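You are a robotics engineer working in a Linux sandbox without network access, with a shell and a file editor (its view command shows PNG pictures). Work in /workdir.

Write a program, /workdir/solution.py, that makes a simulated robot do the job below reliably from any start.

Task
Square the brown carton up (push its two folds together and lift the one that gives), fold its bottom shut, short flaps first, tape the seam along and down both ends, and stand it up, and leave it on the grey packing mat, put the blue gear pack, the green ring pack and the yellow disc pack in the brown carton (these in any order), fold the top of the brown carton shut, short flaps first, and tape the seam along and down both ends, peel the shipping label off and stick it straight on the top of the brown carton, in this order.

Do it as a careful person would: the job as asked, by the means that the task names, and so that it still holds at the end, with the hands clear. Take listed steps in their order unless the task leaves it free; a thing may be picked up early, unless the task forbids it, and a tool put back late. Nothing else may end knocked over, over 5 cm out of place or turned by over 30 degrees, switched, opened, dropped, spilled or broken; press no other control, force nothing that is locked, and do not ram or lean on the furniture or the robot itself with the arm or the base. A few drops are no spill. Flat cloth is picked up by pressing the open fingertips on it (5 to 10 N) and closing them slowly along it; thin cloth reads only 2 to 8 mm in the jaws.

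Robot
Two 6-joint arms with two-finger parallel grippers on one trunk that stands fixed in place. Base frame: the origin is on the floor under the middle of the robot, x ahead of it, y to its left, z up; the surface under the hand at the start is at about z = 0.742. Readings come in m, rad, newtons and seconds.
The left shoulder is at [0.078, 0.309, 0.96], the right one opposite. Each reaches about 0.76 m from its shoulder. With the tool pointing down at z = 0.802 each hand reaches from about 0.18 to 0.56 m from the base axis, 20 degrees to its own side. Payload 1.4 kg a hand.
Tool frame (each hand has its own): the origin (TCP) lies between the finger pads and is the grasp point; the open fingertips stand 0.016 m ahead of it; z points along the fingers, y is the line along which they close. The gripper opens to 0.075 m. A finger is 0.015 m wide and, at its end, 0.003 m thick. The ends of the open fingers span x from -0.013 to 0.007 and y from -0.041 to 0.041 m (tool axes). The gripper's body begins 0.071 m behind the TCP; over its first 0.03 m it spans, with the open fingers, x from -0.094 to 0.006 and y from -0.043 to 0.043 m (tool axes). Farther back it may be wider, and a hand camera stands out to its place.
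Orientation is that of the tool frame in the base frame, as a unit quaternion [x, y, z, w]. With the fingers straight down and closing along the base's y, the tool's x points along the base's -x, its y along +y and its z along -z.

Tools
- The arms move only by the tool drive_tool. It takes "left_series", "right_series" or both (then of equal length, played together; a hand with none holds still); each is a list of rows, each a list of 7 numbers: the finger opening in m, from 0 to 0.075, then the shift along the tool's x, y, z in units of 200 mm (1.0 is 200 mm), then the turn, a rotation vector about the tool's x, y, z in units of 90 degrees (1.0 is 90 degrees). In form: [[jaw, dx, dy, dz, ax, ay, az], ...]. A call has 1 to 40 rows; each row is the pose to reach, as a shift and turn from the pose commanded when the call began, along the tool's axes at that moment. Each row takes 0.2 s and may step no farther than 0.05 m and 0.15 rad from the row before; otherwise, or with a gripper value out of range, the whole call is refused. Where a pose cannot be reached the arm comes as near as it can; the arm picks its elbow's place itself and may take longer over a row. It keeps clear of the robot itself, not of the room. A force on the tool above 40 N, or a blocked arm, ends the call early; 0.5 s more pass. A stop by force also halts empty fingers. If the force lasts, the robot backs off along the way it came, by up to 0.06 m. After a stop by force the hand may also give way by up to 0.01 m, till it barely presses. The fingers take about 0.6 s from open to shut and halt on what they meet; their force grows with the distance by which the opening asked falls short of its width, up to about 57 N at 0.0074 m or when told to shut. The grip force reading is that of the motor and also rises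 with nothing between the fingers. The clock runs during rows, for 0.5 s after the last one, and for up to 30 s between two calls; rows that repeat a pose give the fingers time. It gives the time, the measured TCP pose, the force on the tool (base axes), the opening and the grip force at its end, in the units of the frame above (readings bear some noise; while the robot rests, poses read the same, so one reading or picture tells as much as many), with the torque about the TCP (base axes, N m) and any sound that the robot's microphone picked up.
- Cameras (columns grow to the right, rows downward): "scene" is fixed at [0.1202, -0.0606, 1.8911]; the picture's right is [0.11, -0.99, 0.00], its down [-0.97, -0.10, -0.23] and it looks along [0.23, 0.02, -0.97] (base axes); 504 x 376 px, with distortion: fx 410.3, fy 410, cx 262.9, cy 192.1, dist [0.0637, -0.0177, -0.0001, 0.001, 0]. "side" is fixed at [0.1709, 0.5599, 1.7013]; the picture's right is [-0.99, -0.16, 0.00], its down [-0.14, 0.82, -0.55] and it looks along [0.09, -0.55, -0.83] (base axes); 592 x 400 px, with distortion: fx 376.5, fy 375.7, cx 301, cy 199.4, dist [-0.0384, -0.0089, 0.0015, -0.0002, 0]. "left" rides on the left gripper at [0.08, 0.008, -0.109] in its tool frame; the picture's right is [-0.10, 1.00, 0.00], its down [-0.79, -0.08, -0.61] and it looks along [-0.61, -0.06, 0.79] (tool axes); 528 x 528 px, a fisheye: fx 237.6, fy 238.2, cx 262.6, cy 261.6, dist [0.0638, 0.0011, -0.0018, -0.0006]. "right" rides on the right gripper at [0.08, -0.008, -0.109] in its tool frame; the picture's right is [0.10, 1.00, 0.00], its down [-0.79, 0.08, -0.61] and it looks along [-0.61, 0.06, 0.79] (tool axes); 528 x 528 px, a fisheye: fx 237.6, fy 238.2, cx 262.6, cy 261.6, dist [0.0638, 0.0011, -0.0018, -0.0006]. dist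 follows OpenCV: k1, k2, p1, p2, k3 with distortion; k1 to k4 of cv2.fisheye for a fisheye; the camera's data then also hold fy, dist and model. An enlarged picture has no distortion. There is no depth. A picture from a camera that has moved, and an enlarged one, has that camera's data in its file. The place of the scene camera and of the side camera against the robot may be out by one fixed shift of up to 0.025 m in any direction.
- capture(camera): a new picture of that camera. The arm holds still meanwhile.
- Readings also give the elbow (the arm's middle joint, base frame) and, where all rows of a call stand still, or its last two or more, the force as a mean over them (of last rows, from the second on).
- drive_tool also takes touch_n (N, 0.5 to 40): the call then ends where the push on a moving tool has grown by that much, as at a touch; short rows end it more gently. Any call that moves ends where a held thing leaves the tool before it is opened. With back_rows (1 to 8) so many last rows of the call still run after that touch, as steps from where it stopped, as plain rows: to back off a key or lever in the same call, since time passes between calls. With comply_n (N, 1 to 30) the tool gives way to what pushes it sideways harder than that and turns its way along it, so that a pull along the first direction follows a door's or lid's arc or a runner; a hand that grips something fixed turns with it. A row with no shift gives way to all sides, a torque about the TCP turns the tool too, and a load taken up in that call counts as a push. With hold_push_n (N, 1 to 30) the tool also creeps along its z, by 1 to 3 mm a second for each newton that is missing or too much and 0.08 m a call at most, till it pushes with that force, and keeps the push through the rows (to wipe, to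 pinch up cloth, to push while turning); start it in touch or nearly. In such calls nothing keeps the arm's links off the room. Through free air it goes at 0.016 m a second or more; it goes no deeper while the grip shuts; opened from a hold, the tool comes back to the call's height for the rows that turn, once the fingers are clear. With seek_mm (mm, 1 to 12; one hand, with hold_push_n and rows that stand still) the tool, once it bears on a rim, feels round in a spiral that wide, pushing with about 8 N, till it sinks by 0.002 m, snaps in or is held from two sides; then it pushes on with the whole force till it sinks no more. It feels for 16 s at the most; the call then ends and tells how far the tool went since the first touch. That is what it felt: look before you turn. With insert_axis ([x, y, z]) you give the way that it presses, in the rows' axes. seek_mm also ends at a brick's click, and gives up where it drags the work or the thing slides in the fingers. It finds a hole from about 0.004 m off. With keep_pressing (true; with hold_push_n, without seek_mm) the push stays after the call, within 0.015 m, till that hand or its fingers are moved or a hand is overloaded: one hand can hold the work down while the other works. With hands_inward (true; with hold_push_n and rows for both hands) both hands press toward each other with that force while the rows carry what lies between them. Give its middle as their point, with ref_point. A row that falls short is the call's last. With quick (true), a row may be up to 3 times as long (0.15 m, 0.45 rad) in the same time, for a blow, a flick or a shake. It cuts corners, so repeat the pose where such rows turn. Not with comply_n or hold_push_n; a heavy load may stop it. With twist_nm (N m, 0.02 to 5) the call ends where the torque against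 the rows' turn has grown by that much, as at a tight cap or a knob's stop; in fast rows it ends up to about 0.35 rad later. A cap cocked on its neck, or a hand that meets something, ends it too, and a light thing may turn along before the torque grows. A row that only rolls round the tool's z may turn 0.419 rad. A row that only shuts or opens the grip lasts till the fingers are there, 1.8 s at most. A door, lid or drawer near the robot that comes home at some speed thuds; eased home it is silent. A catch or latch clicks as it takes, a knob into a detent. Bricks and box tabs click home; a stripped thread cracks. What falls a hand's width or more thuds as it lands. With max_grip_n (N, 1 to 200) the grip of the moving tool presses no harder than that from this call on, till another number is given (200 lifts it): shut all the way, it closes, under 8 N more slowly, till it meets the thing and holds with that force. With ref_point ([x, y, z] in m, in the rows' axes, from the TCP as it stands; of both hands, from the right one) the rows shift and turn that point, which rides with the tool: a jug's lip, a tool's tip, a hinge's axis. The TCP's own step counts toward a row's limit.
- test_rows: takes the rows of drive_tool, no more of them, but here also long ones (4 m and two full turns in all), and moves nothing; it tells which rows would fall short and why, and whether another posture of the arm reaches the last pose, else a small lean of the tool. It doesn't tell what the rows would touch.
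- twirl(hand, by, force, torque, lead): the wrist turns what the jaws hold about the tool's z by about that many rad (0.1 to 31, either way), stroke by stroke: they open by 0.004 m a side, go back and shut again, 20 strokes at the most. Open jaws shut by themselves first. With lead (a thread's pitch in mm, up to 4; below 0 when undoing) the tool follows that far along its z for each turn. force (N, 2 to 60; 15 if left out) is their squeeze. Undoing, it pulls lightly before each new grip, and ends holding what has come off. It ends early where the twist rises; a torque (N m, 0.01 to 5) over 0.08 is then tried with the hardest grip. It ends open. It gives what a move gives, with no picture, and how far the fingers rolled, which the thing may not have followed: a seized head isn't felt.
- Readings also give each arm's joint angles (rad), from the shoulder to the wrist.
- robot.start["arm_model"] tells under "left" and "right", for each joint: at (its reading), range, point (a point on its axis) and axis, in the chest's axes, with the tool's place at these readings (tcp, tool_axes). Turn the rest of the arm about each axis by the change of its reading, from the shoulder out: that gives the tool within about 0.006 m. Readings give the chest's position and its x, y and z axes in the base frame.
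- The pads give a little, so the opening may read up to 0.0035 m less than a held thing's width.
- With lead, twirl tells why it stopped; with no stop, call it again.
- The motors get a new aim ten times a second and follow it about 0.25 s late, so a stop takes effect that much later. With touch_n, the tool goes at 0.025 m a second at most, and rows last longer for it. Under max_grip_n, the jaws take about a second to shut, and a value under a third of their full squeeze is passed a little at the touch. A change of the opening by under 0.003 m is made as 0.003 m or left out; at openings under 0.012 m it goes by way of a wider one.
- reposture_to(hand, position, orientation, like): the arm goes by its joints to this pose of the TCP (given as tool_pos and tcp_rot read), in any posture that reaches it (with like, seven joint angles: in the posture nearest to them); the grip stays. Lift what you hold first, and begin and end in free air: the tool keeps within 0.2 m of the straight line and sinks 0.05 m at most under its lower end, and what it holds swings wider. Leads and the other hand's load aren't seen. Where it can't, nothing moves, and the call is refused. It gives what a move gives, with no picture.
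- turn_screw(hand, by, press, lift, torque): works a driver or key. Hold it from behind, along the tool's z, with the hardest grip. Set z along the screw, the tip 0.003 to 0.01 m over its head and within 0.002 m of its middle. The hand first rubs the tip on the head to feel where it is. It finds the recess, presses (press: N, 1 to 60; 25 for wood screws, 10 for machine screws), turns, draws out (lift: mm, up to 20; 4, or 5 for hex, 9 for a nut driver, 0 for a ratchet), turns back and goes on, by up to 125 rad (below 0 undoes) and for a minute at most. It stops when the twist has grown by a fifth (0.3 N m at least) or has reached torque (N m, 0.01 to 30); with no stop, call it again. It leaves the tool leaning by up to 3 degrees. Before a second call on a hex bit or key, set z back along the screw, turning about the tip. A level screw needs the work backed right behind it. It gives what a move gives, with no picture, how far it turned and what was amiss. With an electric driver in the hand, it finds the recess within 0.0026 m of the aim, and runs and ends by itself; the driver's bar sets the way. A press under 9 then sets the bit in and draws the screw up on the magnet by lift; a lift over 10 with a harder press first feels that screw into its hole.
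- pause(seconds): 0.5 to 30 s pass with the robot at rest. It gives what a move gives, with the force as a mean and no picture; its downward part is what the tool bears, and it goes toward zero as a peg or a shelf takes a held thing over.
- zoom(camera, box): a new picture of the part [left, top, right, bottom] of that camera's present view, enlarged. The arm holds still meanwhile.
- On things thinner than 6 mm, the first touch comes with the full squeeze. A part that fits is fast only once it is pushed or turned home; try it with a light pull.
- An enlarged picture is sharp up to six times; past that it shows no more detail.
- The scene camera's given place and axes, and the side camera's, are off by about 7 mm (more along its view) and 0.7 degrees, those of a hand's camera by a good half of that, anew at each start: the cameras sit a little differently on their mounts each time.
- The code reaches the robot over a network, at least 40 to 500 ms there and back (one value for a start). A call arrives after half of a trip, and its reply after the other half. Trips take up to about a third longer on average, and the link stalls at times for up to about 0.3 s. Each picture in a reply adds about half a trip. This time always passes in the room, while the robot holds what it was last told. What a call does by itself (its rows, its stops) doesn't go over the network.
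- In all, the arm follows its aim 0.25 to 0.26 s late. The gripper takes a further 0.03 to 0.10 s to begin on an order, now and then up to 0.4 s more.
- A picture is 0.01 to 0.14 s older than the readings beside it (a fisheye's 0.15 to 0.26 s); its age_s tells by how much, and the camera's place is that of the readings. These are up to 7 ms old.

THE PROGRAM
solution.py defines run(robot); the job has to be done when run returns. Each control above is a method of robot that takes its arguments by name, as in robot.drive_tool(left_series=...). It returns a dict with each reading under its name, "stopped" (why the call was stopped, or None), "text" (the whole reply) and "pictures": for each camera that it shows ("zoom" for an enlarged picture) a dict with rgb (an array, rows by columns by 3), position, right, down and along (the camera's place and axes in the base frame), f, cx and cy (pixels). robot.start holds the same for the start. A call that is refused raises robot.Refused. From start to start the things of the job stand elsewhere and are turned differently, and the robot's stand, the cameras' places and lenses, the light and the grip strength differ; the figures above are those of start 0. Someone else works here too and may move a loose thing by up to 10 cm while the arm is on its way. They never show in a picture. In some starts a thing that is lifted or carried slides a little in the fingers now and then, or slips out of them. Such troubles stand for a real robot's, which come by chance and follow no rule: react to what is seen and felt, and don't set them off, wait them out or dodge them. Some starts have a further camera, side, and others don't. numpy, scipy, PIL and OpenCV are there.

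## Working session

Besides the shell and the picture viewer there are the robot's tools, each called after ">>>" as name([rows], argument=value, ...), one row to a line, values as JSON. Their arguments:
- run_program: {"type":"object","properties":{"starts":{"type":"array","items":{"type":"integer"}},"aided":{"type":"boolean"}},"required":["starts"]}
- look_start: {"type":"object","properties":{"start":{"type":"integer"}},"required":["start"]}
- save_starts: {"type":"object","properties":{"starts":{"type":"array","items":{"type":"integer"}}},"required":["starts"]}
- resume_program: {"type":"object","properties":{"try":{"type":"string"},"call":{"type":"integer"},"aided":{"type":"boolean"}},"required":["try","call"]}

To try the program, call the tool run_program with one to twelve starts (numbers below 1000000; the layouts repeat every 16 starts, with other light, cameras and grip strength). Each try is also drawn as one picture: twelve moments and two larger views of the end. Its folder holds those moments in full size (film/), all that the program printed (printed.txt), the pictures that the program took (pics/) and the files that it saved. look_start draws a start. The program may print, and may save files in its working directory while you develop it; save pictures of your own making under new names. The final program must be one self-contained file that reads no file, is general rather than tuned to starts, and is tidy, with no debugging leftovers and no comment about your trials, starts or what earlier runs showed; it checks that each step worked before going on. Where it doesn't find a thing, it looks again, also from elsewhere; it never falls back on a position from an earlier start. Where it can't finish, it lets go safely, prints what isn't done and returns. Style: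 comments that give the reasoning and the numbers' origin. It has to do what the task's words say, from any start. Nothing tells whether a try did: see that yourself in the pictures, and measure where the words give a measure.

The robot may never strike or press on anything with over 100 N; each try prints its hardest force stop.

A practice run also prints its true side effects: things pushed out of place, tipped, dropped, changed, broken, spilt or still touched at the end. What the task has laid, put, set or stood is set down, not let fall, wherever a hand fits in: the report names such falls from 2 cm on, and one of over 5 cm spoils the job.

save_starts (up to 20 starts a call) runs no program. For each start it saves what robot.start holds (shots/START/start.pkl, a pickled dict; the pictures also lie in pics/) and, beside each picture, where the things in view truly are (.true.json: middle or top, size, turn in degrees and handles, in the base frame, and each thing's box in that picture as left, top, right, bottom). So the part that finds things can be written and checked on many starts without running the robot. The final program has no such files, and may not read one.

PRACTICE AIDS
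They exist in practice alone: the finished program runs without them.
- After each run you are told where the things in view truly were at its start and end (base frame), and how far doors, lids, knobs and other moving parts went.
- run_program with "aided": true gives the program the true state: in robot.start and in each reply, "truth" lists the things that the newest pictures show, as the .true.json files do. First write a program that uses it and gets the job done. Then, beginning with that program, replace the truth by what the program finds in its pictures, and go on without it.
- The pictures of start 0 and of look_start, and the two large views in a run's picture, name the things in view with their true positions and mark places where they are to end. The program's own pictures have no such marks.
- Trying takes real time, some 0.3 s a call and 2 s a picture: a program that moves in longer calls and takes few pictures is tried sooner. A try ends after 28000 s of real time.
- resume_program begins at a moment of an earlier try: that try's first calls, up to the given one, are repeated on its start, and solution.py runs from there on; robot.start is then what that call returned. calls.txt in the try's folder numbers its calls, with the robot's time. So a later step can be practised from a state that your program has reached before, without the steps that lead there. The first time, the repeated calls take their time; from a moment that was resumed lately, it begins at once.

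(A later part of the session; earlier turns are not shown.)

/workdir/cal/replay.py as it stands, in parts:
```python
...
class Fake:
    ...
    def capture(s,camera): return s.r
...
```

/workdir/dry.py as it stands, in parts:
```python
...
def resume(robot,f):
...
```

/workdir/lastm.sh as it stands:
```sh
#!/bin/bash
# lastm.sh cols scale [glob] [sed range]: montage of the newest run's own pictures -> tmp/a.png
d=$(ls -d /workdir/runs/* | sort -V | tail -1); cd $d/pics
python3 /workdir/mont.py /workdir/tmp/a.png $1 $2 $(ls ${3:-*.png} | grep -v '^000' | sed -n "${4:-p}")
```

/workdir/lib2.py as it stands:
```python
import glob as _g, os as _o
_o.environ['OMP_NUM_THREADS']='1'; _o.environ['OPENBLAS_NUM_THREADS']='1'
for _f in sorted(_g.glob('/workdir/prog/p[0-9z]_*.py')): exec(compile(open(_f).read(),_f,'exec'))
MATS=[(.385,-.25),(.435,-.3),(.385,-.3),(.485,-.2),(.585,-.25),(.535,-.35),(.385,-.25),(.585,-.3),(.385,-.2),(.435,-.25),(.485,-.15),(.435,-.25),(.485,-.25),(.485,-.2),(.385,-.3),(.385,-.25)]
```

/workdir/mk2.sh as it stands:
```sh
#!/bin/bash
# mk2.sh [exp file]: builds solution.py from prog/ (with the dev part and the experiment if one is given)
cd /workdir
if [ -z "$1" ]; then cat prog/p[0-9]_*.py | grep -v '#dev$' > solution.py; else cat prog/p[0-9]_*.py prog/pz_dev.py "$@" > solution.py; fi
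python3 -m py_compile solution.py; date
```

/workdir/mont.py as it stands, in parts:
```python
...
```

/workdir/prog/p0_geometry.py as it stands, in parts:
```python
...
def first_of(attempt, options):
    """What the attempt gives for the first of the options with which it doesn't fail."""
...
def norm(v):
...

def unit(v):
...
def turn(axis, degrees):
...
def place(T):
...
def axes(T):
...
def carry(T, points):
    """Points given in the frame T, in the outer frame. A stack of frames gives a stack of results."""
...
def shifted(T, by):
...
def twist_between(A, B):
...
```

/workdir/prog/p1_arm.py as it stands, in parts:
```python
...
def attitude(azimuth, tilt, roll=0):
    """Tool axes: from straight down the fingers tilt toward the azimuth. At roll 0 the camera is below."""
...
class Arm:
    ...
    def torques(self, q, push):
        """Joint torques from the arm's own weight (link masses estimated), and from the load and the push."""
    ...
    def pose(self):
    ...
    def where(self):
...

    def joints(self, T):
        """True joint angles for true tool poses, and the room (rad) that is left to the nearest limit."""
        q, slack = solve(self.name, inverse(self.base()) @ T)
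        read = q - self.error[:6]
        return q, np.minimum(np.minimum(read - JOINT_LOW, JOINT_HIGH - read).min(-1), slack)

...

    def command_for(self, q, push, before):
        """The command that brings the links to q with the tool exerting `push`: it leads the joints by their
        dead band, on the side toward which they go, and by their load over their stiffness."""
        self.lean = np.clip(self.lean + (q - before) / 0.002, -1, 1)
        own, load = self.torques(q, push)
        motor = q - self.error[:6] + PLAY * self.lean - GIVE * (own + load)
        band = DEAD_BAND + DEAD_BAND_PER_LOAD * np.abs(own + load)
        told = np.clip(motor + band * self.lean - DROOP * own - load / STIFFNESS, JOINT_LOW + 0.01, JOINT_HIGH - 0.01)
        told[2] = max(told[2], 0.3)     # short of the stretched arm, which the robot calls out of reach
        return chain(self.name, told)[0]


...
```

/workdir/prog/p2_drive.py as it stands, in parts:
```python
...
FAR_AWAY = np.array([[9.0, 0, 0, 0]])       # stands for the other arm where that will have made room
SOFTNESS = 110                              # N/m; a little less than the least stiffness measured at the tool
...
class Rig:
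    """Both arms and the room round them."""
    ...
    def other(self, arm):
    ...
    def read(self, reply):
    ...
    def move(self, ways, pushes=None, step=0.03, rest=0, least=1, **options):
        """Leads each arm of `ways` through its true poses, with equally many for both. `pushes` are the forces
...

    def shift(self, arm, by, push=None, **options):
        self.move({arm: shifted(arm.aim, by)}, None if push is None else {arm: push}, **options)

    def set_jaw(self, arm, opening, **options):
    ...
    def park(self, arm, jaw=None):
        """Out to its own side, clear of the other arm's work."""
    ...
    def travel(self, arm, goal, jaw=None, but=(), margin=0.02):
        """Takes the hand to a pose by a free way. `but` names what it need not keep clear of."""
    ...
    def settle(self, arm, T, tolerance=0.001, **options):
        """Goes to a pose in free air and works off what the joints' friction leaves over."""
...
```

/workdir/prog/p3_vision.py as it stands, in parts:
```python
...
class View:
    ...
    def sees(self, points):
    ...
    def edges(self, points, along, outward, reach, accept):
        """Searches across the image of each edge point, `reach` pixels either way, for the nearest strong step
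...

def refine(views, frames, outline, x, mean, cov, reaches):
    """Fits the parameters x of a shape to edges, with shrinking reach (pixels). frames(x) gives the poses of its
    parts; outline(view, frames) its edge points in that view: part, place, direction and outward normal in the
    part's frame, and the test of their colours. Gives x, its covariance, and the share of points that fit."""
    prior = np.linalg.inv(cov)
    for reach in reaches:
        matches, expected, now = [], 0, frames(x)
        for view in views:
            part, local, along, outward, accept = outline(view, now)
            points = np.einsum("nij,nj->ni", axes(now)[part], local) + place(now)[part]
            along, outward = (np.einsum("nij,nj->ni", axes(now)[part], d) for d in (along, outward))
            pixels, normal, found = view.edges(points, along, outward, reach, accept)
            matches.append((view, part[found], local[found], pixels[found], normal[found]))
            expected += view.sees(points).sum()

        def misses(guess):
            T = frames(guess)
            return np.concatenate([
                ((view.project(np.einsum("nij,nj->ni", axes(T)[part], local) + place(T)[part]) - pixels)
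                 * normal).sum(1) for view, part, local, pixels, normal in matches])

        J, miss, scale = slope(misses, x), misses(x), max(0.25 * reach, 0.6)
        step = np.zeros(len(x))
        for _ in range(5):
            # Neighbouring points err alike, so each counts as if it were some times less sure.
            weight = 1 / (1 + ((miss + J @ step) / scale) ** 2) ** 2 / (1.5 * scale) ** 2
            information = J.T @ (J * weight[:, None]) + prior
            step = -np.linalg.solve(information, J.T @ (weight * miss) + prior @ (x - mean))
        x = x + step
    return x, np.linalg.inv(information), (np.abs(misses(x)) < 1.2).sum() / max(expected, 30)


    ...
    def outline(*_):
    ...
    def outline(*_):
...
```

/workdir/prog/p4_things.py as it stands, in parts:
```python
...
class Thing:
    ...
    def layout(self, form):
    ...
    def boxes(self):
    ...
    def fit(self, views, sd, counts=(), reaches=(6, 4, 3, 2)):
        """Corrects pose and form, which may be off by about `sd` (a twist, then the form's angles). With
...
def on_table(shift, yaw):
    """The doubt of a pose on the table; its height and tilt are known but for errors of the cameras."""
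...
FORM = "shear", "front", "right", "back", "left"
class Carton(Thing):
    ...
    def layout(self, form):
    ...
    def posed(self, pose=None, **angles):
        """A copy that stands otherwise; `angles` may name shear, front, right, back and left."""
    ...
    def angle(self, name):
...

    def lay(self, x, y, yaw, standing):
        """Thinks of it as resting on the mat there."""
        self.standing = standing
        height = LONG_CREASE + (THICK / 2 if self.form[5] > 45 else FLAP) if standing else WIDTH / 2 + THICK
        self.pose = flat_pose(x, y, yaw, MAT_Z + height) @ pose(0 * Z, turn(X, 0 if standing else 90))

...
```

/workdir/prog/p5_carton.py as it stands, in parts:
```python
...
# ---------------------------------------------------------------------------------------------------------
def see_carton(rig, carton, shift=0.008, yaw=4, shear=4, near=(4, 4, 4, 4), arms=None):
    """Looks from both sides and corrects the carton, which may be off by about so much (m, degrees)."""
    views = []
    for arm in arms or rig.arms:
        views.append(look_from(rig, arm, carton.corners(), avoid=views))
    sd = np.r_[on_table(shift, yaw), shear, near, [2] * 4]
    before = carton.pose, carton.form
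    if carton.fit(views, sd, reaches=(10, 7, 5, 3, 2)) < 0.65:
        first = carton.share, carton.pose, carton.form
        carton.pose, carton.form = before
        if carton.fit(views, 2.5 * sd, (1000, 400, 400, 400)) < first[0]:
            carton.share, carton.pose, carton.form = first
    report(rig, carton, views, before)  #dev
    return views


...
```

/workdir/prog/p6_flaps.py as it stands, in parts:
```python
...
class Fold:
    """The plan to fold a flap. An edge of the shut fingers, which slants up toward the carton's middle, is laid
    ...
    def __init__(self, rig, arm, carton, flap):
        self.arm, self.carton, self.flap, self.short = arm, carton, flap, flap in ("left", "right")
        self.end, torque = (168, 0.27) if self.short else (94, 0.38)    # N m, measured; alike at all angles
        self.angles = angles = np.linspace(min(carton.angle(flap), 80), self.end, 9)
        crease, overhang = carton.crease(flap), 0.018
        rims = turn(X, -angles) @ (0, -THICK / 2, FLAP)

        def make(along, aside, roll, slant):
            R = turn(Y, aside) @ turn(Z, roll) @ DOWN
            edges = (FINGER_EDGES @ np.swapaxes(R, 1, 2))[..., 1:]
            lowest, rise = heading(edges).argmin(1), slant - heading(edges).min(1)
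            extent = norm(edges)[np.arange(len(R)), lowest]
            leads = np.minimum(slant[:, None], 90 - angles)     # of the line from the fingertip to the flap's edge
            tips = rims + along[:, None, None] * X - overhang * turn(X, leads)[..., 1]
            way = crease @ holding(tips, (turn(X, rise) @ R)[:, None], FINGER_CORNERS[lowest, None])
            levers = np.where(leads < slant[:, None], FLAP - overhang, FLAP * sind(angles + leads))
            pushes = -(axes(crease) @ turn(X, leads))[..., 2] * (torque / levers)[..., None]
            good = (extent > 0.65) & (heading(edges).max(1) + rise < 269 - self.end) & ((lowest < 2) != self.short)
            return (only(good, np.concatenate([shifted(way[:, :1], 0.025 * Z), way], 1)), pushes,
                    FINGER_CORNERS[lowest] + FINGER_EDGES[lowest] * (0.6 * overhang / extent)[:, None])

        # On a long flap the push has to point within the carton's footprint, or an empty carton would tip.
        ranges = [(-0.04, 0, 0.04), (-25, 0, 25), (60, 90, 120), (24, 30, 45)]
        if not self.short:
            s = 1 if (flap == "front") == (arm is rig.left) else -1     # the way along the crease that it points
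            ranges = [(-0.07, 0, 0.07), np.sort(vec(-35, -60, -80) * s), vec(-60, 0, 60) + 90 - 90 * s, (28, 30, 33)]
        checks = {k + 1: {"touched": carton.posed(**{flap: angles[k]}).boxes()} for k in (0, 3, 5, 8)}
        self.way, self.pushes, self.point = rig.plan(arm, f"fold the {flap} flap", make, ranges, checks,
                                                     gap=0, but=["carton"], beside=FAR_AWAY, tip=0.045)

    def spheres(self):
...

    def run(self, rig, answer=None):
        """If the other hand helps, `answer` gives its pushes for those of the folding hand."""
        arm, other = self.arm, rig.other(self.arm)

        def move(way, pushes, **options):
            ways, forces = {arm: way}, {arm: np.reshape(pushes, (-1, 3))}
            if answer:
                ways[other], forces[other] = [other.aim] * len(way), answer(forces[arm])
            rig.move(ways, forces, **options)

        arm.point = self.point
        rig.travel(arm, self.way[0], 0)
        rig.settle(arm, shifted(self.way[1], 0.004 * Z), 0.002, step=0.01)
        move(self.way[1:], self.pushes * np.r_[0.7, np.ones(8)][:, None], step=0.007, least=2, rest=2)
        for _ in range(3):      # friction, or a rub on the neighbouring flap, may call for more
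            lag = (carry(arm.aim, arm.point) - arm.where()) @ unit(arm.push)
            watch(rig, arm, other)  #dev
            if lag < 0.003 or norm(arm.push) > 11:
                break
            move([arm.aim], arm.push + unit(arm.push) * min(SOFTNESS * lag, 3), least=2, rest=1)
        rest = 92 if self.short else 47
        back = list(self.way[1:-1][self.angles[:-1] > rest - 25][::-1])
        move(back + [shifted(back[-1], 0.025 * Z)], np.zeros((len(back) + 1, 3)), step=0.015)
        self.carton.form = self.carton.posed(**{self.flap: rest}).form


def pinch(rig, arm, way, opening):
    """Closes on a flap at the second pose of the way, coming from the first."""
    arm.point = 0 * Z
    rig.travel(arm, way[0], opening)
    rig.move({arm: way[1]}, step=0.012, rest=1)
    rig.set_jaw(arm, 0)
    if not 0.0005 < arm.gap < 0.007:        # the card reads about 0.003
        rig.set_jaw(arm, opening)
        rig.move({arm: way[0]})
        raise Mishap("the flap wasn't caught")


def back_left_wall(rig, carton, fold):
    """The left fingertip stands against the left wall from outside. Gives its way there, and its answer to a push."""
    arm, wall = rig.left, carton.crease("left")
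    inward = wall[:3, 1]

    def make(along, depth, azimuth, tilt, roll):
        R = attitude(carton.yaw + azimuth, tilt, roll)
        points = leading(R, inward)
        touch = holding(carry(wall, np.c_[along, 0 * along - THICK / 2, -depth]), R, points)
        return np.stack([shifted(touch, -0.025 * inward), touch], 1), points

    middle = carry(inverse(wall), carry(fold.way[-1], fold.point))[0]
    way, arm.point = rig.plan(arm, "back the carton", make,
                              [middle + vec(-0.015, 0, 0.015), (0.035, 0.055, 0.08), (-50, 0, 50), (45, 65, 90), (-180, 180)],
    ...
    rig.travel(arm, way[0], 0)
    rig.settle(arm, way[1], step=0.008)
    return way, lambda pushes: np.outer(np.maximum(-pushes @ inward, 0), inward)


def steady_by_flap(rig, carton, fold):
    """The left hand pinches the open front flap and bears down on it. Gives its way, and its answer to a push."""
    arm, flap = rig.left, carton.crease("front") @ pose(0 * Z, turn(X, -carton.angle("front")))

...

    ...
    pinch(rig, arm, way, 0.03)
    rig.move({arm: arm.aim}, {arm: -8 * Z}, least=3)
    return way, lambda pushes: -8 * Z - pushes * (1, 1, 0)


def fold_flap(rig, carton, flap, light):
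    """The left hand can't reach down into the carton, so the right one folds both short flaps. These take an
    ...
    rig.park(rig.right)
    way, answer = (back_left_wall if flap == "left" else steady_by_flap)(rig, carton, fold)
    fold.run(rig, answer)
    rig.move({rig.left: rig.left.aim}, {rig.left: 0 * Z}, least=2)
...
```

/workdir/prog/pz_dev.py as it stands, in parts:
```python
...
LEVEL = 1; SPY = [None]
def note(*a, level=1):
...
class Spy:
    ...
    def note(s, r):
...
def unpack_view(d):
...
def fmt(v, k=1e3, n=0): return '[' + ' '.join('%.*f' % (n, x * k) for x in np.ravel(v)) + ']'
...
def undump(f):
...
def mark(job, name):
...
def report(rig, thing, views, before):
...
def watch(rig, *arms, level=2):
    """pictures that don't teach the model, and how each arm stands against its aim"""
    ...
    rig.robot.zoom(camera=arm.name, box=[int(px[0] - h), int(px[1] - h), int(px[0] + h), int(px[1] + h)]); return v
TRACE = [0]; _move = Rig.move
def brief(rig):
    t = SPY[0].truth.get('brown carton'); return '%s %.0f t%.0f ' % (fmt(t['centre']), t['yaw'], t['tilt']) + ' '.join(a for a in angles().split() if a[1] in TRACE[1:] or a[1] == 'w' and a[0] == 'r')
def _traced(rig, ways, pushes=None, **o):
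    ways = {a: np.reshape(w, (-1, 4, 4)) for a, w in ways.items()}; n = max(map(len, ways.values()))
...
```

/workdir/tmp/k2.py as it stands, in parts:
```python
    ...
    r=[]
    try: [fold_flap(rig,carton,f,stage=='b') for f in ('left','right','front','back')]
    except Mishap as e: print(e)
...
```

```bash
cd /workdir; python3 - <<'EOF'
import re
def sub(f,a,b,n=1):
    s=open(f).read(); assert a in s,(f,a); open(f,'w').write(s.replace(a,b,n))
sub('prog/p1_arm.py','''    def command_for(self, q, push, before):''','''    def bearable(self, push, most):
        """The push, cut down to `most` N and to 2 N m at the wrist. Beyond that, the command lies so far ahead
        of the soft wrist that the robot takes the arm for blocked."""
        q = self.joints(self.aim)[0]
        load, pushing = self.torques(q, 0 * push)[1][3:], (self.torques(q, push)[1] - self.torques(q, 0 * push)[1])[3:]
        return push * min(1, most / (norm(push) + 1e-9), *((2 - load * np.sign(pushing)) / (np.abs(pushing) + 1e-9)))

    def command_for(self, q, push, before):''')
sub('prog/p1_arm.py','''    def joints(self, T):''','''    def lag(self):
        return carry(self.aim, self.point) - self.where()

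    def joints(self, T):''')
sub('prog/p2_drive.py','''    def shift(self, arm, by, push=None, **options):''','''    def follow(self, ways, pushes, most=12, tolerance=0.003, step=0.007):
        """Leads pressing tools through their ways, pose by pose. The pushes are a first guess: a tool that falls
        behind pushes harder that way, and keeps to that at the next poses. Gives how far behind each has ended."""
        more = {arm: np.zeros(3) for arm in ways}
        for k in range(max(map(len, ways.values()))):
            for _ in range(3):
                forces = {arm: arm.bearable(pushes[arm][k] + more[arm], most) for arm in ways}
                self.move({arm: way[k] for arm, way in ways.items()}, forces, step=step, least=2)
                lags = {arm: arm.lag() for arm in ways}
                more = {arm: forces[arm] - pushes[arm][k] + lag * min(SOFTNESS, 3 / norm(lag)) for arm, lag in lags.items()}
                if max(map(norm, lags.values())) < tolerance:
                    break
            traced(self, ways, k)  #dev
        return lags

    def shift(self, arm, by, push=None, **options):''')
sub('prog/p3_vision.py','''def refine(views, frames''','''def match(view, outline, frames, reach):
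    """The edges found near an outline (part, place in it, pixel, normal), and how many should have been found."""
    part, local, along, outward, accept = outline(view, frames)
    points = np.einsum("nij,nj->ni", axes(frames)[part], local) + place(frames)[part]
    along, outward = (np.einsum("nij,nj->ni", axes(frames)[part], d) for d in (along, outward))
    pixels, normal, found = view.edges(points, along, outward, reach, accept)
    return (part[found], local[found], pixels[found], normal[found]), view.sees(points).sum()


def refine(views, frames''')
s=open('prog/p3_vision.py').read()
a=s.index("        matches, expected, now = [], 0, frames(x)"); b=s.index("        def misses(guess):")
s=s[:a]+"        matches, expected = zip(*(match(view, outline, frames(x), reach) for view in views))\n\n"+s[b:]
s=s.replace("for view, part, local, pixels, normal in matches])","for view, (part, local, pixels, normal) in zip(views, matches)])").replace("/ max(expected, 30)","/ max(sum(expected), 30)")
open('prog/p3_vision.py','w').write(s)
sub('prog/p4_things.py','''    def lay(self, x, y, yaw, standing):''','''    def scan(self, views, flap):
        """Tries every angle of a flap and keeps the one at which most edges show where they should."""
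        def support(angle):
            frames = self.pose @ self.layout(self.posed(**{flap: angle}).form)
            return sum(len(found[0]) - 0.5 * expected for found, expected in (
                match(view, self.outline, frames, 2) for view in views))

        angles = np.arange(-20, 125 if flap in ("left", "right") else 96, 2.5)
        supports = ndimage.gaussian_filter1d([support(angle) for angle in angles], 0.5)
        note('   scan', flap, fmt(supports - np.median(supports), 1), level=4)  #dev
        self.form = self.posed(**{flap: angles[supports.argmax()]}).form

    def lay(self, x, y, yaw, standing):''')
s=open('prog/pz_dev.py').read()
s=s[:s.index("def _traced")]+'''def traced(rig, arms, k):
    if not TRACE[0] or SPY[0].fake: return
    if k % TRACE[0] == 0: rig.read(rig.robot.capture(camera='scene'))
    print('    t', SPY[0].n, k, *(a.name[0] + fmt(-a.lag()) + 'F' + fmt(a.push, 1) for a in arms), brief(rig) if k % TRACE[0] == 0 else '')
'''
open('prog/pz_dev.py','w').write(s.replace("TRACE = [0]; _move = Rig.move","TRACE = [0]"))
EOF
cat > tmp/s1.py <<'EOF'
exec(open('/workdir/lib2.py').read()); import sys,time; LEVEL=4
class S: fake=1
SPY[0]=S
d=undump(sys.argv[1]); views=[unpack_view(v) for v in d['views']]; c=d['thing']
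for f in FORM[1:]:
    t=time.time(); c.scan(views,f); print(f,c.angle(f),time.time()-t)
print(c.fit(views,np.r_[on_table(.003,2),[2]*9],reaches=(3,2)),c.form)
EOF
python3 tmp/s1.py runs/075_start22/look_107.pkl
```

```text
   scan front [-25 -25 -24 -22 -19 -13 9 24 32 24 5 3 5 7 10 9 5 0 -2 -0 3 -2 -9 -11 -11 -11 -13 -11 -12 -11 -8 -6 -4 0 1 7 0 5 1 -5 -9 -1 13 11 10 10 10]
front 0.0 0.14719390869140625
   scan right [3 5 4 5 6 8 11 15 13 11 7 5 4 3 2 1 -0 -1 -2 -2 -2 -1 -1 -1 2 4 5 5 2 2 2 3 3 0 -2 -2 2 5 4 -4 -7 -11 -12 -14 -15 -14 -14 -14 -15 -14 -10 -11 -11 -12 -16 -15 -15 -16]
right -2.5 0.1749560832977295
   scan back [3 1 -1 1 2 4 11 21 24 22 12 3 1 1 1 1 2 1 0 1 1 1 2 0 -1 0 -2 -9 -11 -10 -1 -12 -18 -26 -26 -27 -27 -25 -23 -23 -31 -21 -5 -12 -16 -18 -19]
back 0.0 0.14039969444274902
   scan left [-22 -23 -22 -19 -16 -16 -15 -12 -8 -3 2 -0 1 1 1 1 5 9 9 12 15 14 14 14 18 25 18 13 10 9 9 9 5 0 -0 1 3 3 2 1 -1 -3 -3 -2 -0 0 -1 -2 -2 -4 -2 -3 -4 -5 -6 -4 -2 -2]
left 42.5 0.18153762817382812
0.8101983002832861 [86.5652 -0.6591 -1.3175  0.8075 43.5913  1.6561 -0.6091 -0.4291  0.7553]
```

```bash
cd /workdir; python3 - <<'EOF'
def sub(f,a,b,n=1):
    s=open(f).read(); assert a in s,(f,a); open(f,'w').write(s.replace(a,b,n))
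f='prog/p6_flaps.py'
s=open(f).read()
a=s.index("    def run(self, rig, answer=None):"); b=s.index("def pinch(")
s=s[:a]+'''    def run(self, rig, helped=False):
        """A helping hand keeps its place meanwhile, and eases off together with the folding one."""
        arm, helpers = self.arm, [rig.other(self.arm)] * helped
        arm.point = self.point
        rig.travel(arm, self.way[0], 0)
        rig.settle(arm, shifted(self.way[1], 0.004 * Z), 0.002, step=0.01)
        count, before = len(self.angles), {helper: helper.push for helper in helpers}
        rig.follow({arm: self.way[1:], **{helper: [helper.aim] * count for helper in helpers}},
                   {arm: self.pushes, **{helper: [helper.push] * count for helper in helpers}}, tolerance=0.004)
        watch(rig, arm, *helpers)  #dev
        rest = 92 if self.short else 47
        back = list(self.way[1:-1][self.angles[:-1] > rest - 20][::-1])
        back.append(shifted(back[-1], 0.025 * Z))
        rig.move({arm: back, **{helper: [helper.aim] * len(back) for helper in helpers}},
                 {each: [push] * len(back) for each, push in {arm: 0 * Z, **before}.items()}, step=0.012)
        self.carton.form = self.carton.posed(**{self.flap: rest}).form


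'''+s[b:]
s=s.replace("np.linspace(min(carton.angle(flap), 80), self.end, 9)","np.linspace(min(carton.angle(flap), 80), self.end, 13 if self.short else 7)")
s=s.replace("for k in (0, 3, 5, 8)}","for k in range(0, len(angles), len(angles) // 4 + 1 - self.short)}")
s=s.replace(" Gives its way there, and its answer to a push.\"\"\""," Gives its way there.\"\"\"").replace("    return way, lambda pushes: np.outer(np.maximum(-pushes @ inward, 0), inward)","    return way")
s=s.replace(" Gives its way, and its answer to a push."," Gives its way there.").replace("{arm: -8 * Z}, least=3)\n    return way, lambda pushes: -8 * Z - pushes * (1, 1, 0)","{arm: -5 * Z}, least=3)\n    return way")
s=s.replace("    way, answer = (back_left","    way = (back_left").replace("fold.run(rig, answer)","fold.run(rig, helped=True)")
open(f,'w').write(s)
sub('prog/p5_carton.py',"near=(4, 4, 4, 4), arms=None):","near=(4, 4, 4, 4), arms=None, scan=()):")
sub('prog/p5_carton.py',"    report(rig, carton, views, before)","""    for flap in scan:
        carton.scan(views, flap)
    if scan:
        carton.fit(views, np.r_[on_table(0.003, 2), np.full(9, 2)], reaches=(3, 2))
    report(rig, carton, views, before)""")
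EOF
echo "Carton.scan=lambda *a:None" >> cal/fake.py
cat > exp/f9.py <<'EOF'

def run(robot):
    global LEVEL; LEVEL=3
    rig=resume(robot,'067_start22/state_88.pkl'); carton,gun,feeder=rig.things[:3]; L,R=rig.arms
    TRACE[:]=2,'b'
    for f in ('left','right','front','back'):
        fold_flap(rig,carton,f,True); see_carton(rig,carton,scan=[f]); mark(rig,f)
EOF
python3 dry.py exp/f9.py && ./mk2.sh exp/f9.py
```

```text
   plan r fold the left flap 0.85 [-11 10 102 28] 1:j6+ 13:T7#14=9
   plan l back the carton 0.91 [3 80 6 63 128]
== left at call 24, t 0, real 1
   plan r fold the right flap 0.55 [-0 -10 84 33] 13:T6#77=11
   plan l steady the carton 0.98 [-89 41 60]
== right at call 50, t 0, real 2
   plan l fold the front flap 1.00 [0 -60 0 30]
== front at call 63, t 0, real 3
   plan r fold the back flap 0.93 [-70 -58 -41 31]
== back at call 76, t 0, real 3
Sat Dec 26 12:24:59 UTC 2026
```

>>> resume_program(try="067_start22", call=88, aided=true)

```text
start 22: the program crashed; ended at 317 s after 99 calls; force stops 0; side effects: pk carton right bottom is still touched; pk carton front bottom is still touched; picture: runs/077_start22/film.png
truly, at the start (base frame, m): grey packing mat top [0.385, -0.25, 0.742], turned -90.0 degrees; blue gear pack middle [0.365, 0.194, 0.754], turned -23.0 degrees; brown carton inside top [0.38, -0.178, 0.82], turned -172.0 degrees; green ring pack middle [0.233, 0.035, 0.755], turned -68.0 degrees; yellow disc pack middle [0.452, 0.069, 0.754], turned 3.0 degrees; shipping label middle [0.55, 0.064, 0.815], turned -101.0 degrees; brown carton left wall middle [0.42, -0.217, 0.75], turned to 2.0 degrees (shut 90.0, open 0.0); brown carton left bottom flap middle [0.409, -0.133, 0.75], turned to 0.0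 degrees (shut 90.0, open 0.0); brown carton left top flap middle [0.432, -0.302, 0.75], turned to 0.0 degrees (shut 90.0, open 0.0); brown carton front bottom flap middle [0.374, -0.134, 0.744], turned to 0.0 degrees (shut 90.0, open 0.0); brown carton front top flap middle [0.397, -0.31, 0.744], turned to 0.0 degrees (shut 90.0, open 0.0); brown carton back wall middle [0.237, -0.242, 0.753], turned to 178.0 degrees (shut 90.0, open 0.0); brown carton back bottom flap middle [0.225, -0.154, 0.753], turned to 0.0 degrees (shut 90.0, open 0.0); brown carton back top flap middle [0.249, -0.33, 0.753], turned to 0.0 degrees (shut 90.0, open 0.0); brown carton right bottom flap middle [0.191, -0.163, 0.746], turned to -0.0 degrees (shut 90.0, open 0.0); leaflet middle [0.707, -0.406, 0.873], turned -94.0 degrees
truly, at the end (base frame, m): brown carton middle [0.394, -0.201, 0.868], turned -67.0 degrees; grey packing mat top [0.385, -0.25, 0.742], turned -90.0 degrees; blue gear pack middle [0.365, 0.194, 0.754], turned -23.0 degrees; brown carton inside top [0.465, -0.171, 0.913], turned -67.0 degrees; green ring pack middle [0.233, 0.035, 0.755], turned -68.0 degrees; yellow disc pack middle [0.452, 0.069, 0.754], turned 3.0 degrees; shipping label middle [0.55, 0.064, 0.815], turned -101.0 degrees; brown carton right bottom flap middle [0.507, -0.269, 0.953], turned to 2.3 degrees (shut 90.0, open 0.0); brown carton left bottom flap middle [0.436, -0.098, 0.908], turned to 101.2 degrees (shut 90.0, open 0.0); brown carton front bottom flap middle [0.396, -0.2, 0.957], turned to 2.9 degrees (shut 90.0, open 0.0); brown carton left wall middle [0.419, -0.065, 0.868], turned to 92.5 degrees (shut 90.0, open 0.0); brown carton right wall middle [0.508, -0.27, 0.868],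 turned to 92.5 degrees (shut 90.0, open 0.0); brown carton back bottom flap middle [0.532, -0.134, 0.957], turned to 1.0 degrees (shut 90.0, open 0.0); brown carton left top flap middle [0.42, -0.065, 0.783], turned to 1.1 degrees (shut 90.0, open 0.0); brown carton back wall middle [0.533, -0.134, 0.868], turned to 87.5 degrees (shut 90.0, open 0.0); brown carton front top flap middle [0.393, -0.202, 0.78], turned to -2.4 degrees (shut 90.0, open 0.0)
truly, parts that move: brown carton left wall turns from 90 (shut) to 0 (open) degrees: 2 at the start, 2 to 92.5 on the way, 92.5 at the end; brown carton left bottom flap turns from 90 (shut) to 0 (open) degrees: 0 at the start, 0 to 172 on the way, 101.2 at the end; brown carton left top flap turns from 90 (shut) to 0 (open) degrees: 0 at the start, 0 to 1.2 on the way, 1.1 at the end; brown carton front bottom flap turns from 90 (shut) to 0 (open) degrees: 0 at the start, -3.2 to 3.1 on the way, 2.9 at the end; brown carton front top flap turns from 90 (shut) to 0 (open) degrees: 0 at the start, -2.5 to 4.2 on the way, -2.4 at the end; brown carton back wall turns from 90 (shut) to 0 (open) degrees: 178 at the start, 87.5 to 178 on the way, 87.5 at the end; brown carton back bottom flap turns from 90 (shut) to 0 (open) degrees: 0 at the start, 0 to 1.1 on the way, 1 at the end; brown carton back top flap turns from 90 (shut) to 0 (open) degrees: 0 at the start, -1.5 to 1.6 on the way, 0.6 at the end
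    err [0.5 4.7 -1.3] -2.7 bbf=1 fbf=-1 lbf=117 rbf=-1 btf=1 ftf=1 ltf=1 rtf=0 bw=93 lw=87 rw=87
== left at call 150, t 265, real 131
   plan r fold the right flap 0.79 [8 -13 89 29] 13:T6#77=16
   plan l steady the carton 0.75 [-92 46 62] 1:arm33
    t 164 0 r[1 3 6]F[-1 3 -9] l[3 -2 5]F[-1 0 -6] [388 -205 870] -69 t90 bbf=1 fbf=3 lbf=101 rbf=1 rw=92
    t 167 1 r[2 -12 7]F[-2 4 -8] l[2 -1 3]F[-2 1 -8] 
    t 171 2 r[7 -25 14]F[-3 8 -9] l[2 -0 4]F[-2 1 -9] [387 -204 868] -70 t90 bbf=1 fbf=3 lbf=101 rbf=2 rw=92
    t 174 3 r[12 -38 22]F[-3 9 -7] l[2 -0 4]F[-3 1 -9] 
    t 178 4 r[23 -43 34]F[-3 9 -7] l[2 0 4]F[-3 1 -9] [392 -202 868] -67 t90 bbf=1 fbf=3 lbf=101 rbf=2 rw=92
    t 181 5 r[26 -49 48]F[-4 8 -8] l[2 0 4]F[-3 1 -9] 
    t 185 6 r[27 -53 59]F[-4 8 -8] l[3 1 3]F[-3 0 -9] [393 -202 868] -67 t90 bbf=1 fbf=3 lbf=101 rbf=2 rw=92
   >> 187 ['stopped in row 2 (right hand): the arm was blocked; the commanded pose is now the measured one']
Traceback (most recent call last):
  File "solution.py", line 1688, in run
    fold_flap(rig,carton,f,True); see_carton(rig,carton,scan=[f]); mark(rig,f)
    ~~~~~~~~~^^^^^^^^^^^^^^^^^^^
  File "solution.py", line 1587, in fold_flap
    fold.run(rig, helped=True)
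    ~~~~~~~~^^^^^^^^^^^^^^^^^^
  File "solution.py", line 1518, in run
    rig.follow({arm: self.way[1:], **{helper: [helper.aim] * count for helper in helpers}},
    ~~~~~~~~~~^^^^^^^^^^^^^^^^^^^^^^^^^^^^^^^^^^^^^^^^^^^^^^^^^^^^^^^^^^^^^^^^^^^^^^^^^^^^^
  File "solution.py", line 540, in follow
    self.move({arm: way[k] for arm, way in ways.items()}, forces, step=step, least=2)
    ~~~~~~~~~^^^^^^^^^^^^^^^^^^^^^^^^^^^^^^^^^^^^^^^^^^^^^^^^^^^^^^^^^^^^^^^^^^^^^^^^
  File "solution.py", line 506, in move
    self.send(commands, rest, options)
    ~~~~~~~~~^^^^^^^^^^^^^^^^^^^^^^^^^
  File "solution.py", line 531, in send
    raise Mishap(f"a move was cut short ({reply['stopped'] or 'out of reach'})")
<run_path>.Mishap: a move was cut short (stopped in row 2 (right hand): the arm was blocked; the commanded pose is now the measured one)
```

```bash
cd /workdir; head -22 runs/077_start22/printed.txt; ./lastm.sh 4 0.7 '*_[lr]*.png'
```

```text
   plan r fold the left flap 0.86 [-11 10 102 28] 13:T7#14=9
   plan l back the carton 0.91 [3 80 6 63 128]
    t 100 0 r[-1 -4 -3]F[0 -3 -7] l[-0 1 -2]F[0 -0 0] [336 -168 868] -83 t90 bbf=1 fbf=0 lbf=0 rbf=-1 rw=85
    t 101 1 r[-2 0 -3]F[0 -1 -4] l[1 1 -1]F[0 -0 1] 
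    t 105 2 r[2 4 3]F[0 -2 -3] l[0 -1 -1]F[-0 -1 1] [339 -183 868] -83 t90 bbf=1 fbf=0 lbf=12 rbf=-1 rw=85
    t 108 3 r[3 0 5]F[-1 -2 -4] l[-0 -2 1]F[0 -0 1] 
    t 112 4 r[1 -6 2]F[-1 -1 -5] l[1 -1 1]F[0 0 1] [337 -183 868] -83 t90 bbf=1 fbf=0 lbf=49 rbf=-1 rw=85
    t 115 5 r[-8 3 0]F[1 -1 -7] l[1 -2 2]F[-0 1 -0] 
    t 119 6 r[9 12 4]F[-1 -3 -8] l[1 -1 2]F[-0 1 -1] [337 -184 868] -83 t90 bbf=1 fbf=-1 lbf=67 rbf=-1 rw=85
    t 122 7 r[8 11 14]F[-3 -5 -10] l[0 -1 0]F[-1 2 -1] 
    t 126 8 r[-25 -26 -31]F[-1 -2 -7] l[-1 0 -1]F[-1 2 -1] [329 -185 868] -84 t90 bbf=1 fbf=-1 lbf=137 rbf=-1 rw=86
    t 129 9 r[4 -2 -11]F[2 4 -1] l[0 1 -3]F[-1 2 -0] 
    t 133 10 r[12 10 7]F[-1 3 -1] l[0 1 -3]F[-1 1 1] [363 -167 891] -73 t91 bbf=1 fbf=-1 lbf=138 rbf=-1 rw=87
    t 136 11 r[1 6 2]F[-3 1 -2] l[-0 1 -3]F[-1 1 2] 
    t 140 12 r[-1 0 -2]F[-1 2 1] l[-0 1 -2]F[-1 1 3] [361 -170 892] -71 t91 bbf=1 fbf=-1 lbf=172 rbf=-1 rw=87
   watch 142 r[-1 0 -2][-1 -3 0] l[-0 1 -2][0 2 -4] bbf=1 fbf=-1 lbf=172 rbf=-1 btf=1 ftf=2 ltf=1 rtf=0 bw=93 lw=87 rw=87
  saw 150 carton 0.51 [447 -164 867] yaw -70.9 [86 4 -3 -0 117 0 0 -2 -1] moved [35 1 -3]
      err [0.5 4.7 -1.3] -2.7 bbf=1 fbf=-1 lbf=117 rbf=-1 btf=1 ftf=1 ltf=1 rtf=0 bw=93 lw=87 rw=87
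== left at call 150, t 265, real 131
   plan r fold the right flap 0.79 [8 -13 89 29] 13:T6#77=16
   plan l steady the carton 0.75 [-92 46 62] 1:arm33
    t 164 0 r[1 3 6]F[-1 3 -9] l[3 -2 5]F[-1 0 -6] [388 -205 870] -69 t90 bbf=1 fbf=3 lbf=101 rbf=1 rw=92
```

View /workdir/tmp/a.png

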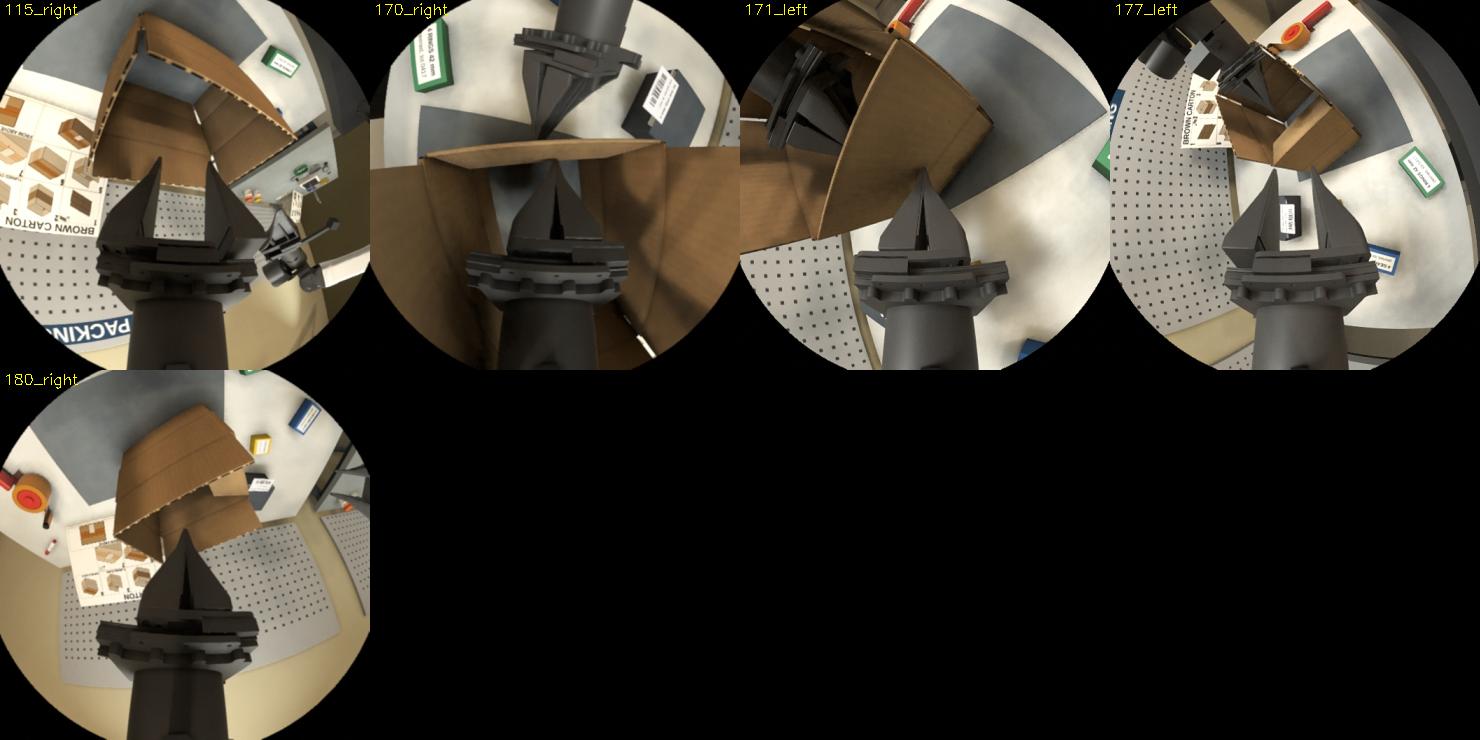

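View /workdir/runs/077_start22/film.png

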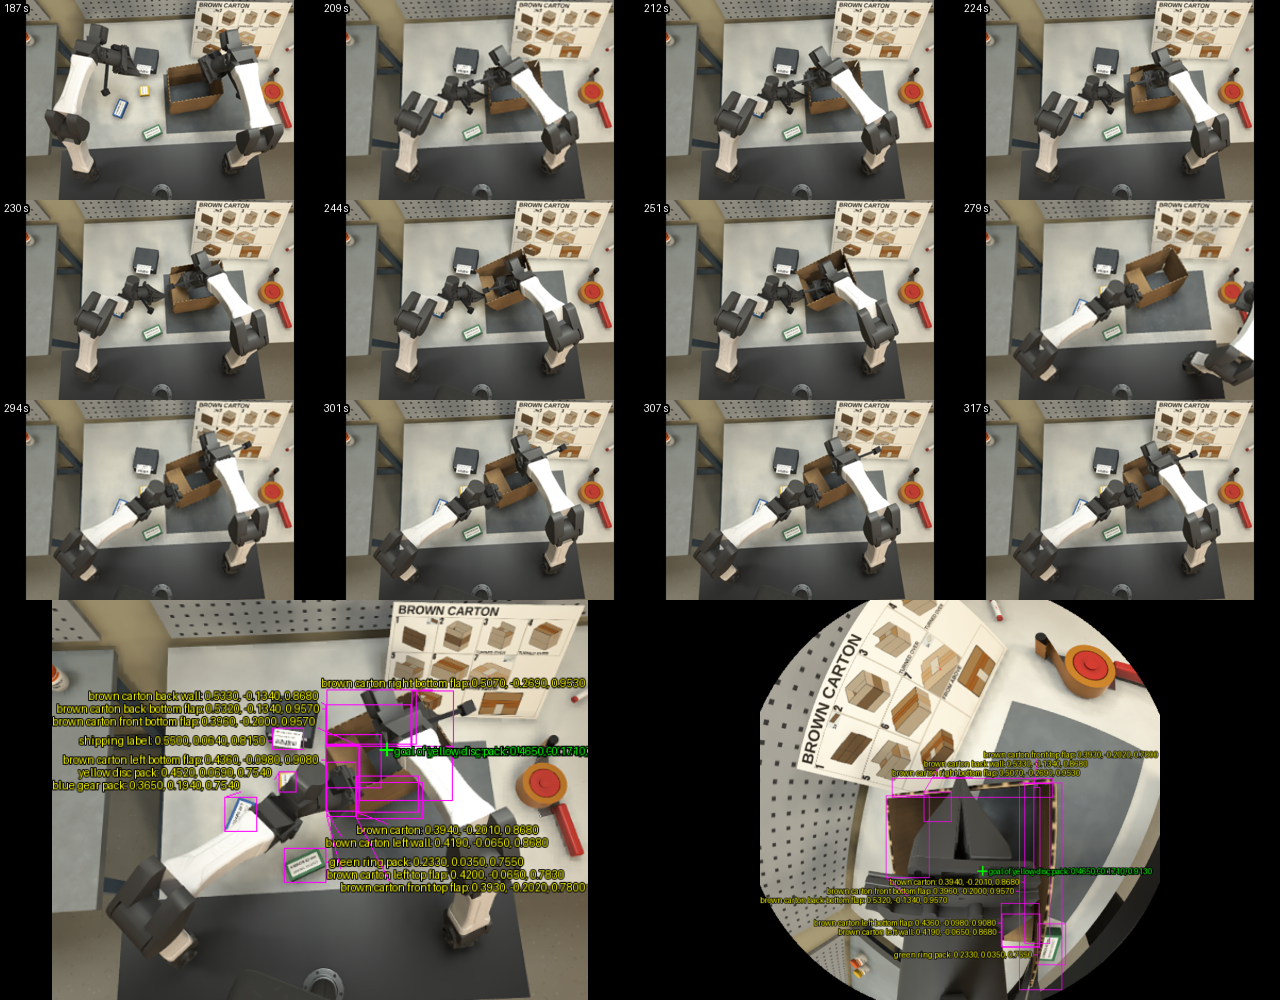

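```bash
cd /workdir
python3 - <<'EOF'
def sub(f,a,b,n=1):
    s=open(f).read(); assert a in s,(f,a); open(f,'w').write(s.replace(a,b,n))
f='prog/p6_flaps.py'
s=open(f).read()
a=s.index("    def run(self, rig, helped=False):"); b=s.index("def pinch("); c=s.index("def back_left_wall")
s=s[:a]+'''    def run(self, rig):
        arm = self.arm
        arm.point = self.point
        rig.travel(arm, self.way[0], 0)
        rig.settle(arm, shifted(self.way[1], 0.004 * Z), 0.002, step=0.01)
        rig.follow(arm, self.way[1:], self.pushes, most=14, tolerance=0.006)
        watch(rig, *rig.arms)  #dev
        rest = 92 if self.short else 47
        back = list(self.way[1:-1][self.angles[:-1] > rest - 20][::-1])
        rig.move({arm: back + [shifted(back[-1], 0.025 * Z)]}, {arm: np.zeros((len(back) + 1, 3))}, step=0.012)
        self.carton.form = self.carton.posed(**{self.flap: rest}).form


'''+s[b:c]+'''def fold_short_flaps(rig, carton, flaps):
    """The left hand can't reach down into the carton, so the right one folds both short flaps. The left one
    steadies the carton by its front flap, and leans that out of the way."""
    arm, crease = rig.left, carton.crease("front")
    others = carton.boxes()[:4] + carton.boxes()[5:]

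    def make(along, height, tilt, lean):
        grips = pose(np.c_[along, 0 * along, height], attitude(0, tilt))
        held = crease @ pose(0 * Z, turn(X, np.c_[0 * lean - carton.angle("front"), lean, 0 * lean - 6])) @ grips[:, None]
        clear = held @ pose(-Z * 0.055)
        return [np.concatenate([clear[:, :1], held, clear[:, 2:]], 1)]

    def plan(_):
        folds = [Fold(rig, rig.right, carton, flap) for flap in flaps]
        return folds, rig.plan(arm, "steady the carton", make,
                               [(-0.085, -0.05, 0.03), (0.048, 0.055, 0.065), (-10, 20, 50), (8, 12, 35)],
                               {0: {"but": ()}, 1: {}, 2: {"beside": np.vstack([fold.spheres() for fold in folds])}},
                               gap=0.03, touched=others, tip=0, but=["carton"], beside=FAR_AWAY)[0]

    folds, way = first_of(plan, range(3))
    rig.park(rig.right)
    pinch(rig, arm, way, 0.03)
    rig.move({arm: way[1]}, {arm: -6 * Z}, least=3)
    rig.move({arm: way[2]}, step=0.006, rest=1)
    carton.form = carton.posed(front=-np.degrees(norm(twist_between(way[3], way[2])[3:])) + 6).form
    for fold in folds:
        fold.run(rig)
    rig.park(rig.right)
    rig.move({arm: way[3]}, step=0.006)
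    rig.move({arm: way[3]}, {arm: 0 * Z}, least=2)
    rig.set_jaw(arm, 0.03)
    rig.move({arm: way[4]})
    carton.form = carton.posed(front=0).form


def fold_long_flap(rig, carton, flap):
    fold = first_of(lambda arm: Fold(rig, arm, carton, flap), rig.arms[::1 if flap == "front" else -1])
    rig.park(rig.other(fold.arm))
    fold.run(rig)
'''
open(f,'w').write(s)
f='prog/p2_drive.py'
s=open(f).read()
a=s.index("    def follow("); b=s.index("    def shift(")
s=s[:a]+'''    def follow(self, arm, way, pushes, most, tolerance):
        """Leads a pressing tool through a way, pose by pose. The pushes are the least that it takes: where the tool
        falls behind, it pushes harder that way (`most` N at the most), and keeps that up till it has caught up."""
        more = np.zeros(3)
        for k, (T, push) in enumerate(zip(way, pushes)):
            for _ in range(4):
                self.move({arm: T}, {arm: arm.bearable(push + more, most)}, step=0.007, least=2)
                lag, ahead = arm.lag(), -arm.lag() @ unit(push)
                more = (arm.push - push + lag * min(SOFTNESS, 2.5 / norm(lag))) * (ahead < 2 * tolerance)
                more -= min(more @ unit(push), 0) * unit(push)
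                if norm(lag + max(ahead, 0) * unit(push)) < tolerance:
                    break
            traced(self, [arm, self.other(arm)], k)  #dev

'''+s[b:]
open(f,'w').write(s)
sub('tmp/k2.py',"try: [fold_flap(rig,carton,f,stage=='b') for f in ('left','right','front','back')]","try: fold_short_flaps(rig,carton,('right','left')); [fold_long_flap(rig,carton,f) for f in ('front','back')]")
EOF
python3 tmp/k2.py 3 0 4 5; python3 tmp/k2.py 1 1 2 3 7 8 10
```

```text
   plan r fold the right flap 0.68 [-3 -13 89 30] 13:T4#64=13
   plan r fold the left flap 0.74 [-4 6 102 28] 1:j6+ 13:T6#77=17
   plan l steady the carton 1.00 [-82 59 27 35]
   plan l fold the front flap 1.00 [0 -60 0 30]
   plan r fold the back flap 1.00 [-70 -59 -47 31]
0 b [420 -160 867] [0.68 0.74 1.00 1.00 1.00]
   plan r fold the right flap 0.77 [4 -16 86 28] 13:T5#14=8
   plan r fold the left flap 0.74 [-4 6 102 28] 1:j6+ 13:T6#77=17
   plan l steady the carton 0.80 [-48 59 23 35] 2:arm34
   plan l fold the front flap 1.00 [0 -60 0 30]
   plan r fold the back flap 0.92 [-66 -60 -20 30]
0 t [420 -160 794] [0.77 0.74 0.80 1.00 0.92]
   plan r fold the right flap 0.72 [7 -17 83 28] 13:T5#3=8
   plan r fold the left flap 0.89 [-11 9 102 27] 1:j6+
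   plan l steady the carton 0.90 [-50 57 40 35]
   plan l fold the front flap 1.00 [0 -60 0 30]
   plan r fold the back flap 1.00 [-70 -60 -50 29]
4 b [445 -160 867] [0.72 0.89 0.90 1.00 1.00]
   plan r fold the right flap 0.69 [-3 -12 86 31] 13:T6#77=14
   plan r fold the left flap 0.91 [-18 12 100 28]
   plan l steady the carton 0.94 [-75 57 30 33]
   plan l fold the front flap 1.00 [0 -60 0 30]
   plan r fold the back flap 0.88 [-70 -57 -52 29] 7:T4#24=14
4 t [510 -160 794] [0.69 0.91 0.94 1.00 0.88]
   plan r fold the right flap 0.84 [4 -15 85 28] 13:T4#64=16
   plan r fold the left flap 0.96 [-14 11 99 28]
   plan l steady the carton 0.87 [-59 58 42 34] 2:arm36
   plan l fold the front flap 1.00 [0 -60 0 30]
   plan r fold the back flap 0.47 [-70 -51 -43 30] 1:j4+ 7:T4#24=7
the right hand can't reach a pose
5 b [420 -260 867] [0.84 0.96 0.87 1.00 0.47]
   plan r fold the right flap 0.69 [3 -11 84 31] 13:T6#77=14
   plan r fold the left flap 0.96 [-14 11 99 28]
   plan l steady the carton 0.90 [-70 58 36 35] 1:reach 2:arm37
   plan l fold the front flap 1.00 [-7 -61 113 30]
   plan r fold the back flap -0.01 [-2 -56 -6 30] 5:j6- 7:j6-
   plan l fold the back flap 0.52 [70 74 214 30] 7:T4#52=8
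5 t [460 -260 794] [0.69 0.96 0.90 1.00 -0.01 0.52]
1 b [420 -210 867] [0.73 0.92 0.95 1.00 0.89]
1 t [420 -210 794] [0.78 0.92 0.91 1.00 0.92]
2 b [420 -210 867] [0.73 0.92 0.95 1.00 0.89]
2 t [420 -210 794] [0.78 0.92 0.91 1.00 0.92]
3 b [420 -120 867] [0.71 0.79 1.00 1.00 1.00]
3 t [420 -120 794] [0.71 0.79 0.97 1.00 1.00]
7 b [445 -210 867] [0.73 0.96 0.94 1.00 0.96]
7 t [510 -210 794] [0.75 0.96 0.94 1.00 0.72]
8 b [420 -120 867] [0.71 0.79 1.00 1.00 1.00]
8 t [420 -120 794] [0.71 0.79 0.97 1.00 1.00]
10 b [420 -90 867] [0.70 0.64 0.86 1.00 1.00]
10 t [420 -90 794] [0.70 0.64 0.86 1.00 1.00]
```

```bash
cd /workdir; python3 - <<'EOF'
def sub(f,a,b,n=1):
    s=open(f).read(); assert a in s,(f,a); open(f,'w').write(s.replace(a,b,n))
sub('prog/p6_flaps.py','''        checks = {k + 1: {"touched": carton.posed(**{flap: angles[k]}).boxes()} for k in range(0, len(angles), len(angles) // 4 + 1 - self.short)}''','''        checks = {k + 1: {"touched": carton.posed(**{flap: angles[max(k, 0)]}).boxes()}
                  for k in (-1, *range(0, len(angles), 2 + self.short))}''')
EOF
cat > exp/f9.py <<'EOF'

def run(robot):
    global LEVEL; LEVEL=3
    rig=resume(robot,'067_start22/state_88.pkl'); carton,gun,feeder=rig.things[:3]; L,R=rig.arms
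    TRACE[:]=2,'b'
    fold_short_flaps(rig,carton,('right','left')); see_carton(rig,carton,scan=['front','right','left']); mark(rig,'short')
    for f in ('front','back'):
        fold_long_flap(rig,carton,f); see_carton(rig,carton,scan=[f]); mark(rig,f)
EOF
python3 dry.py exp/f9.py && ./mk2.sh exp/f9.py
```

```text
   plan r fold the right flap 0.70 [-1 -13 91 30] 13:T4#64=13
   plan r fold the left flap 0.77 [-9 10 103 28] 0:j6+ 1:j6+ 10:T4#56=17 13:T7#14=8
   plan l steady the carton 0.81 [-53 59 34 35] 2:arm34
== short at call 45, t 0, real 3
   plan l fold the front flap 1.00 [0 -60 0 30]
== front at call 58, t 0, real 3
   plan r fold the back flap 0.89 [-70 -58 -39 29] 7:T4#24=14
== back at call 71, t 0, real 4
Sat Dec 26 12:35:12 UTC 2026
```

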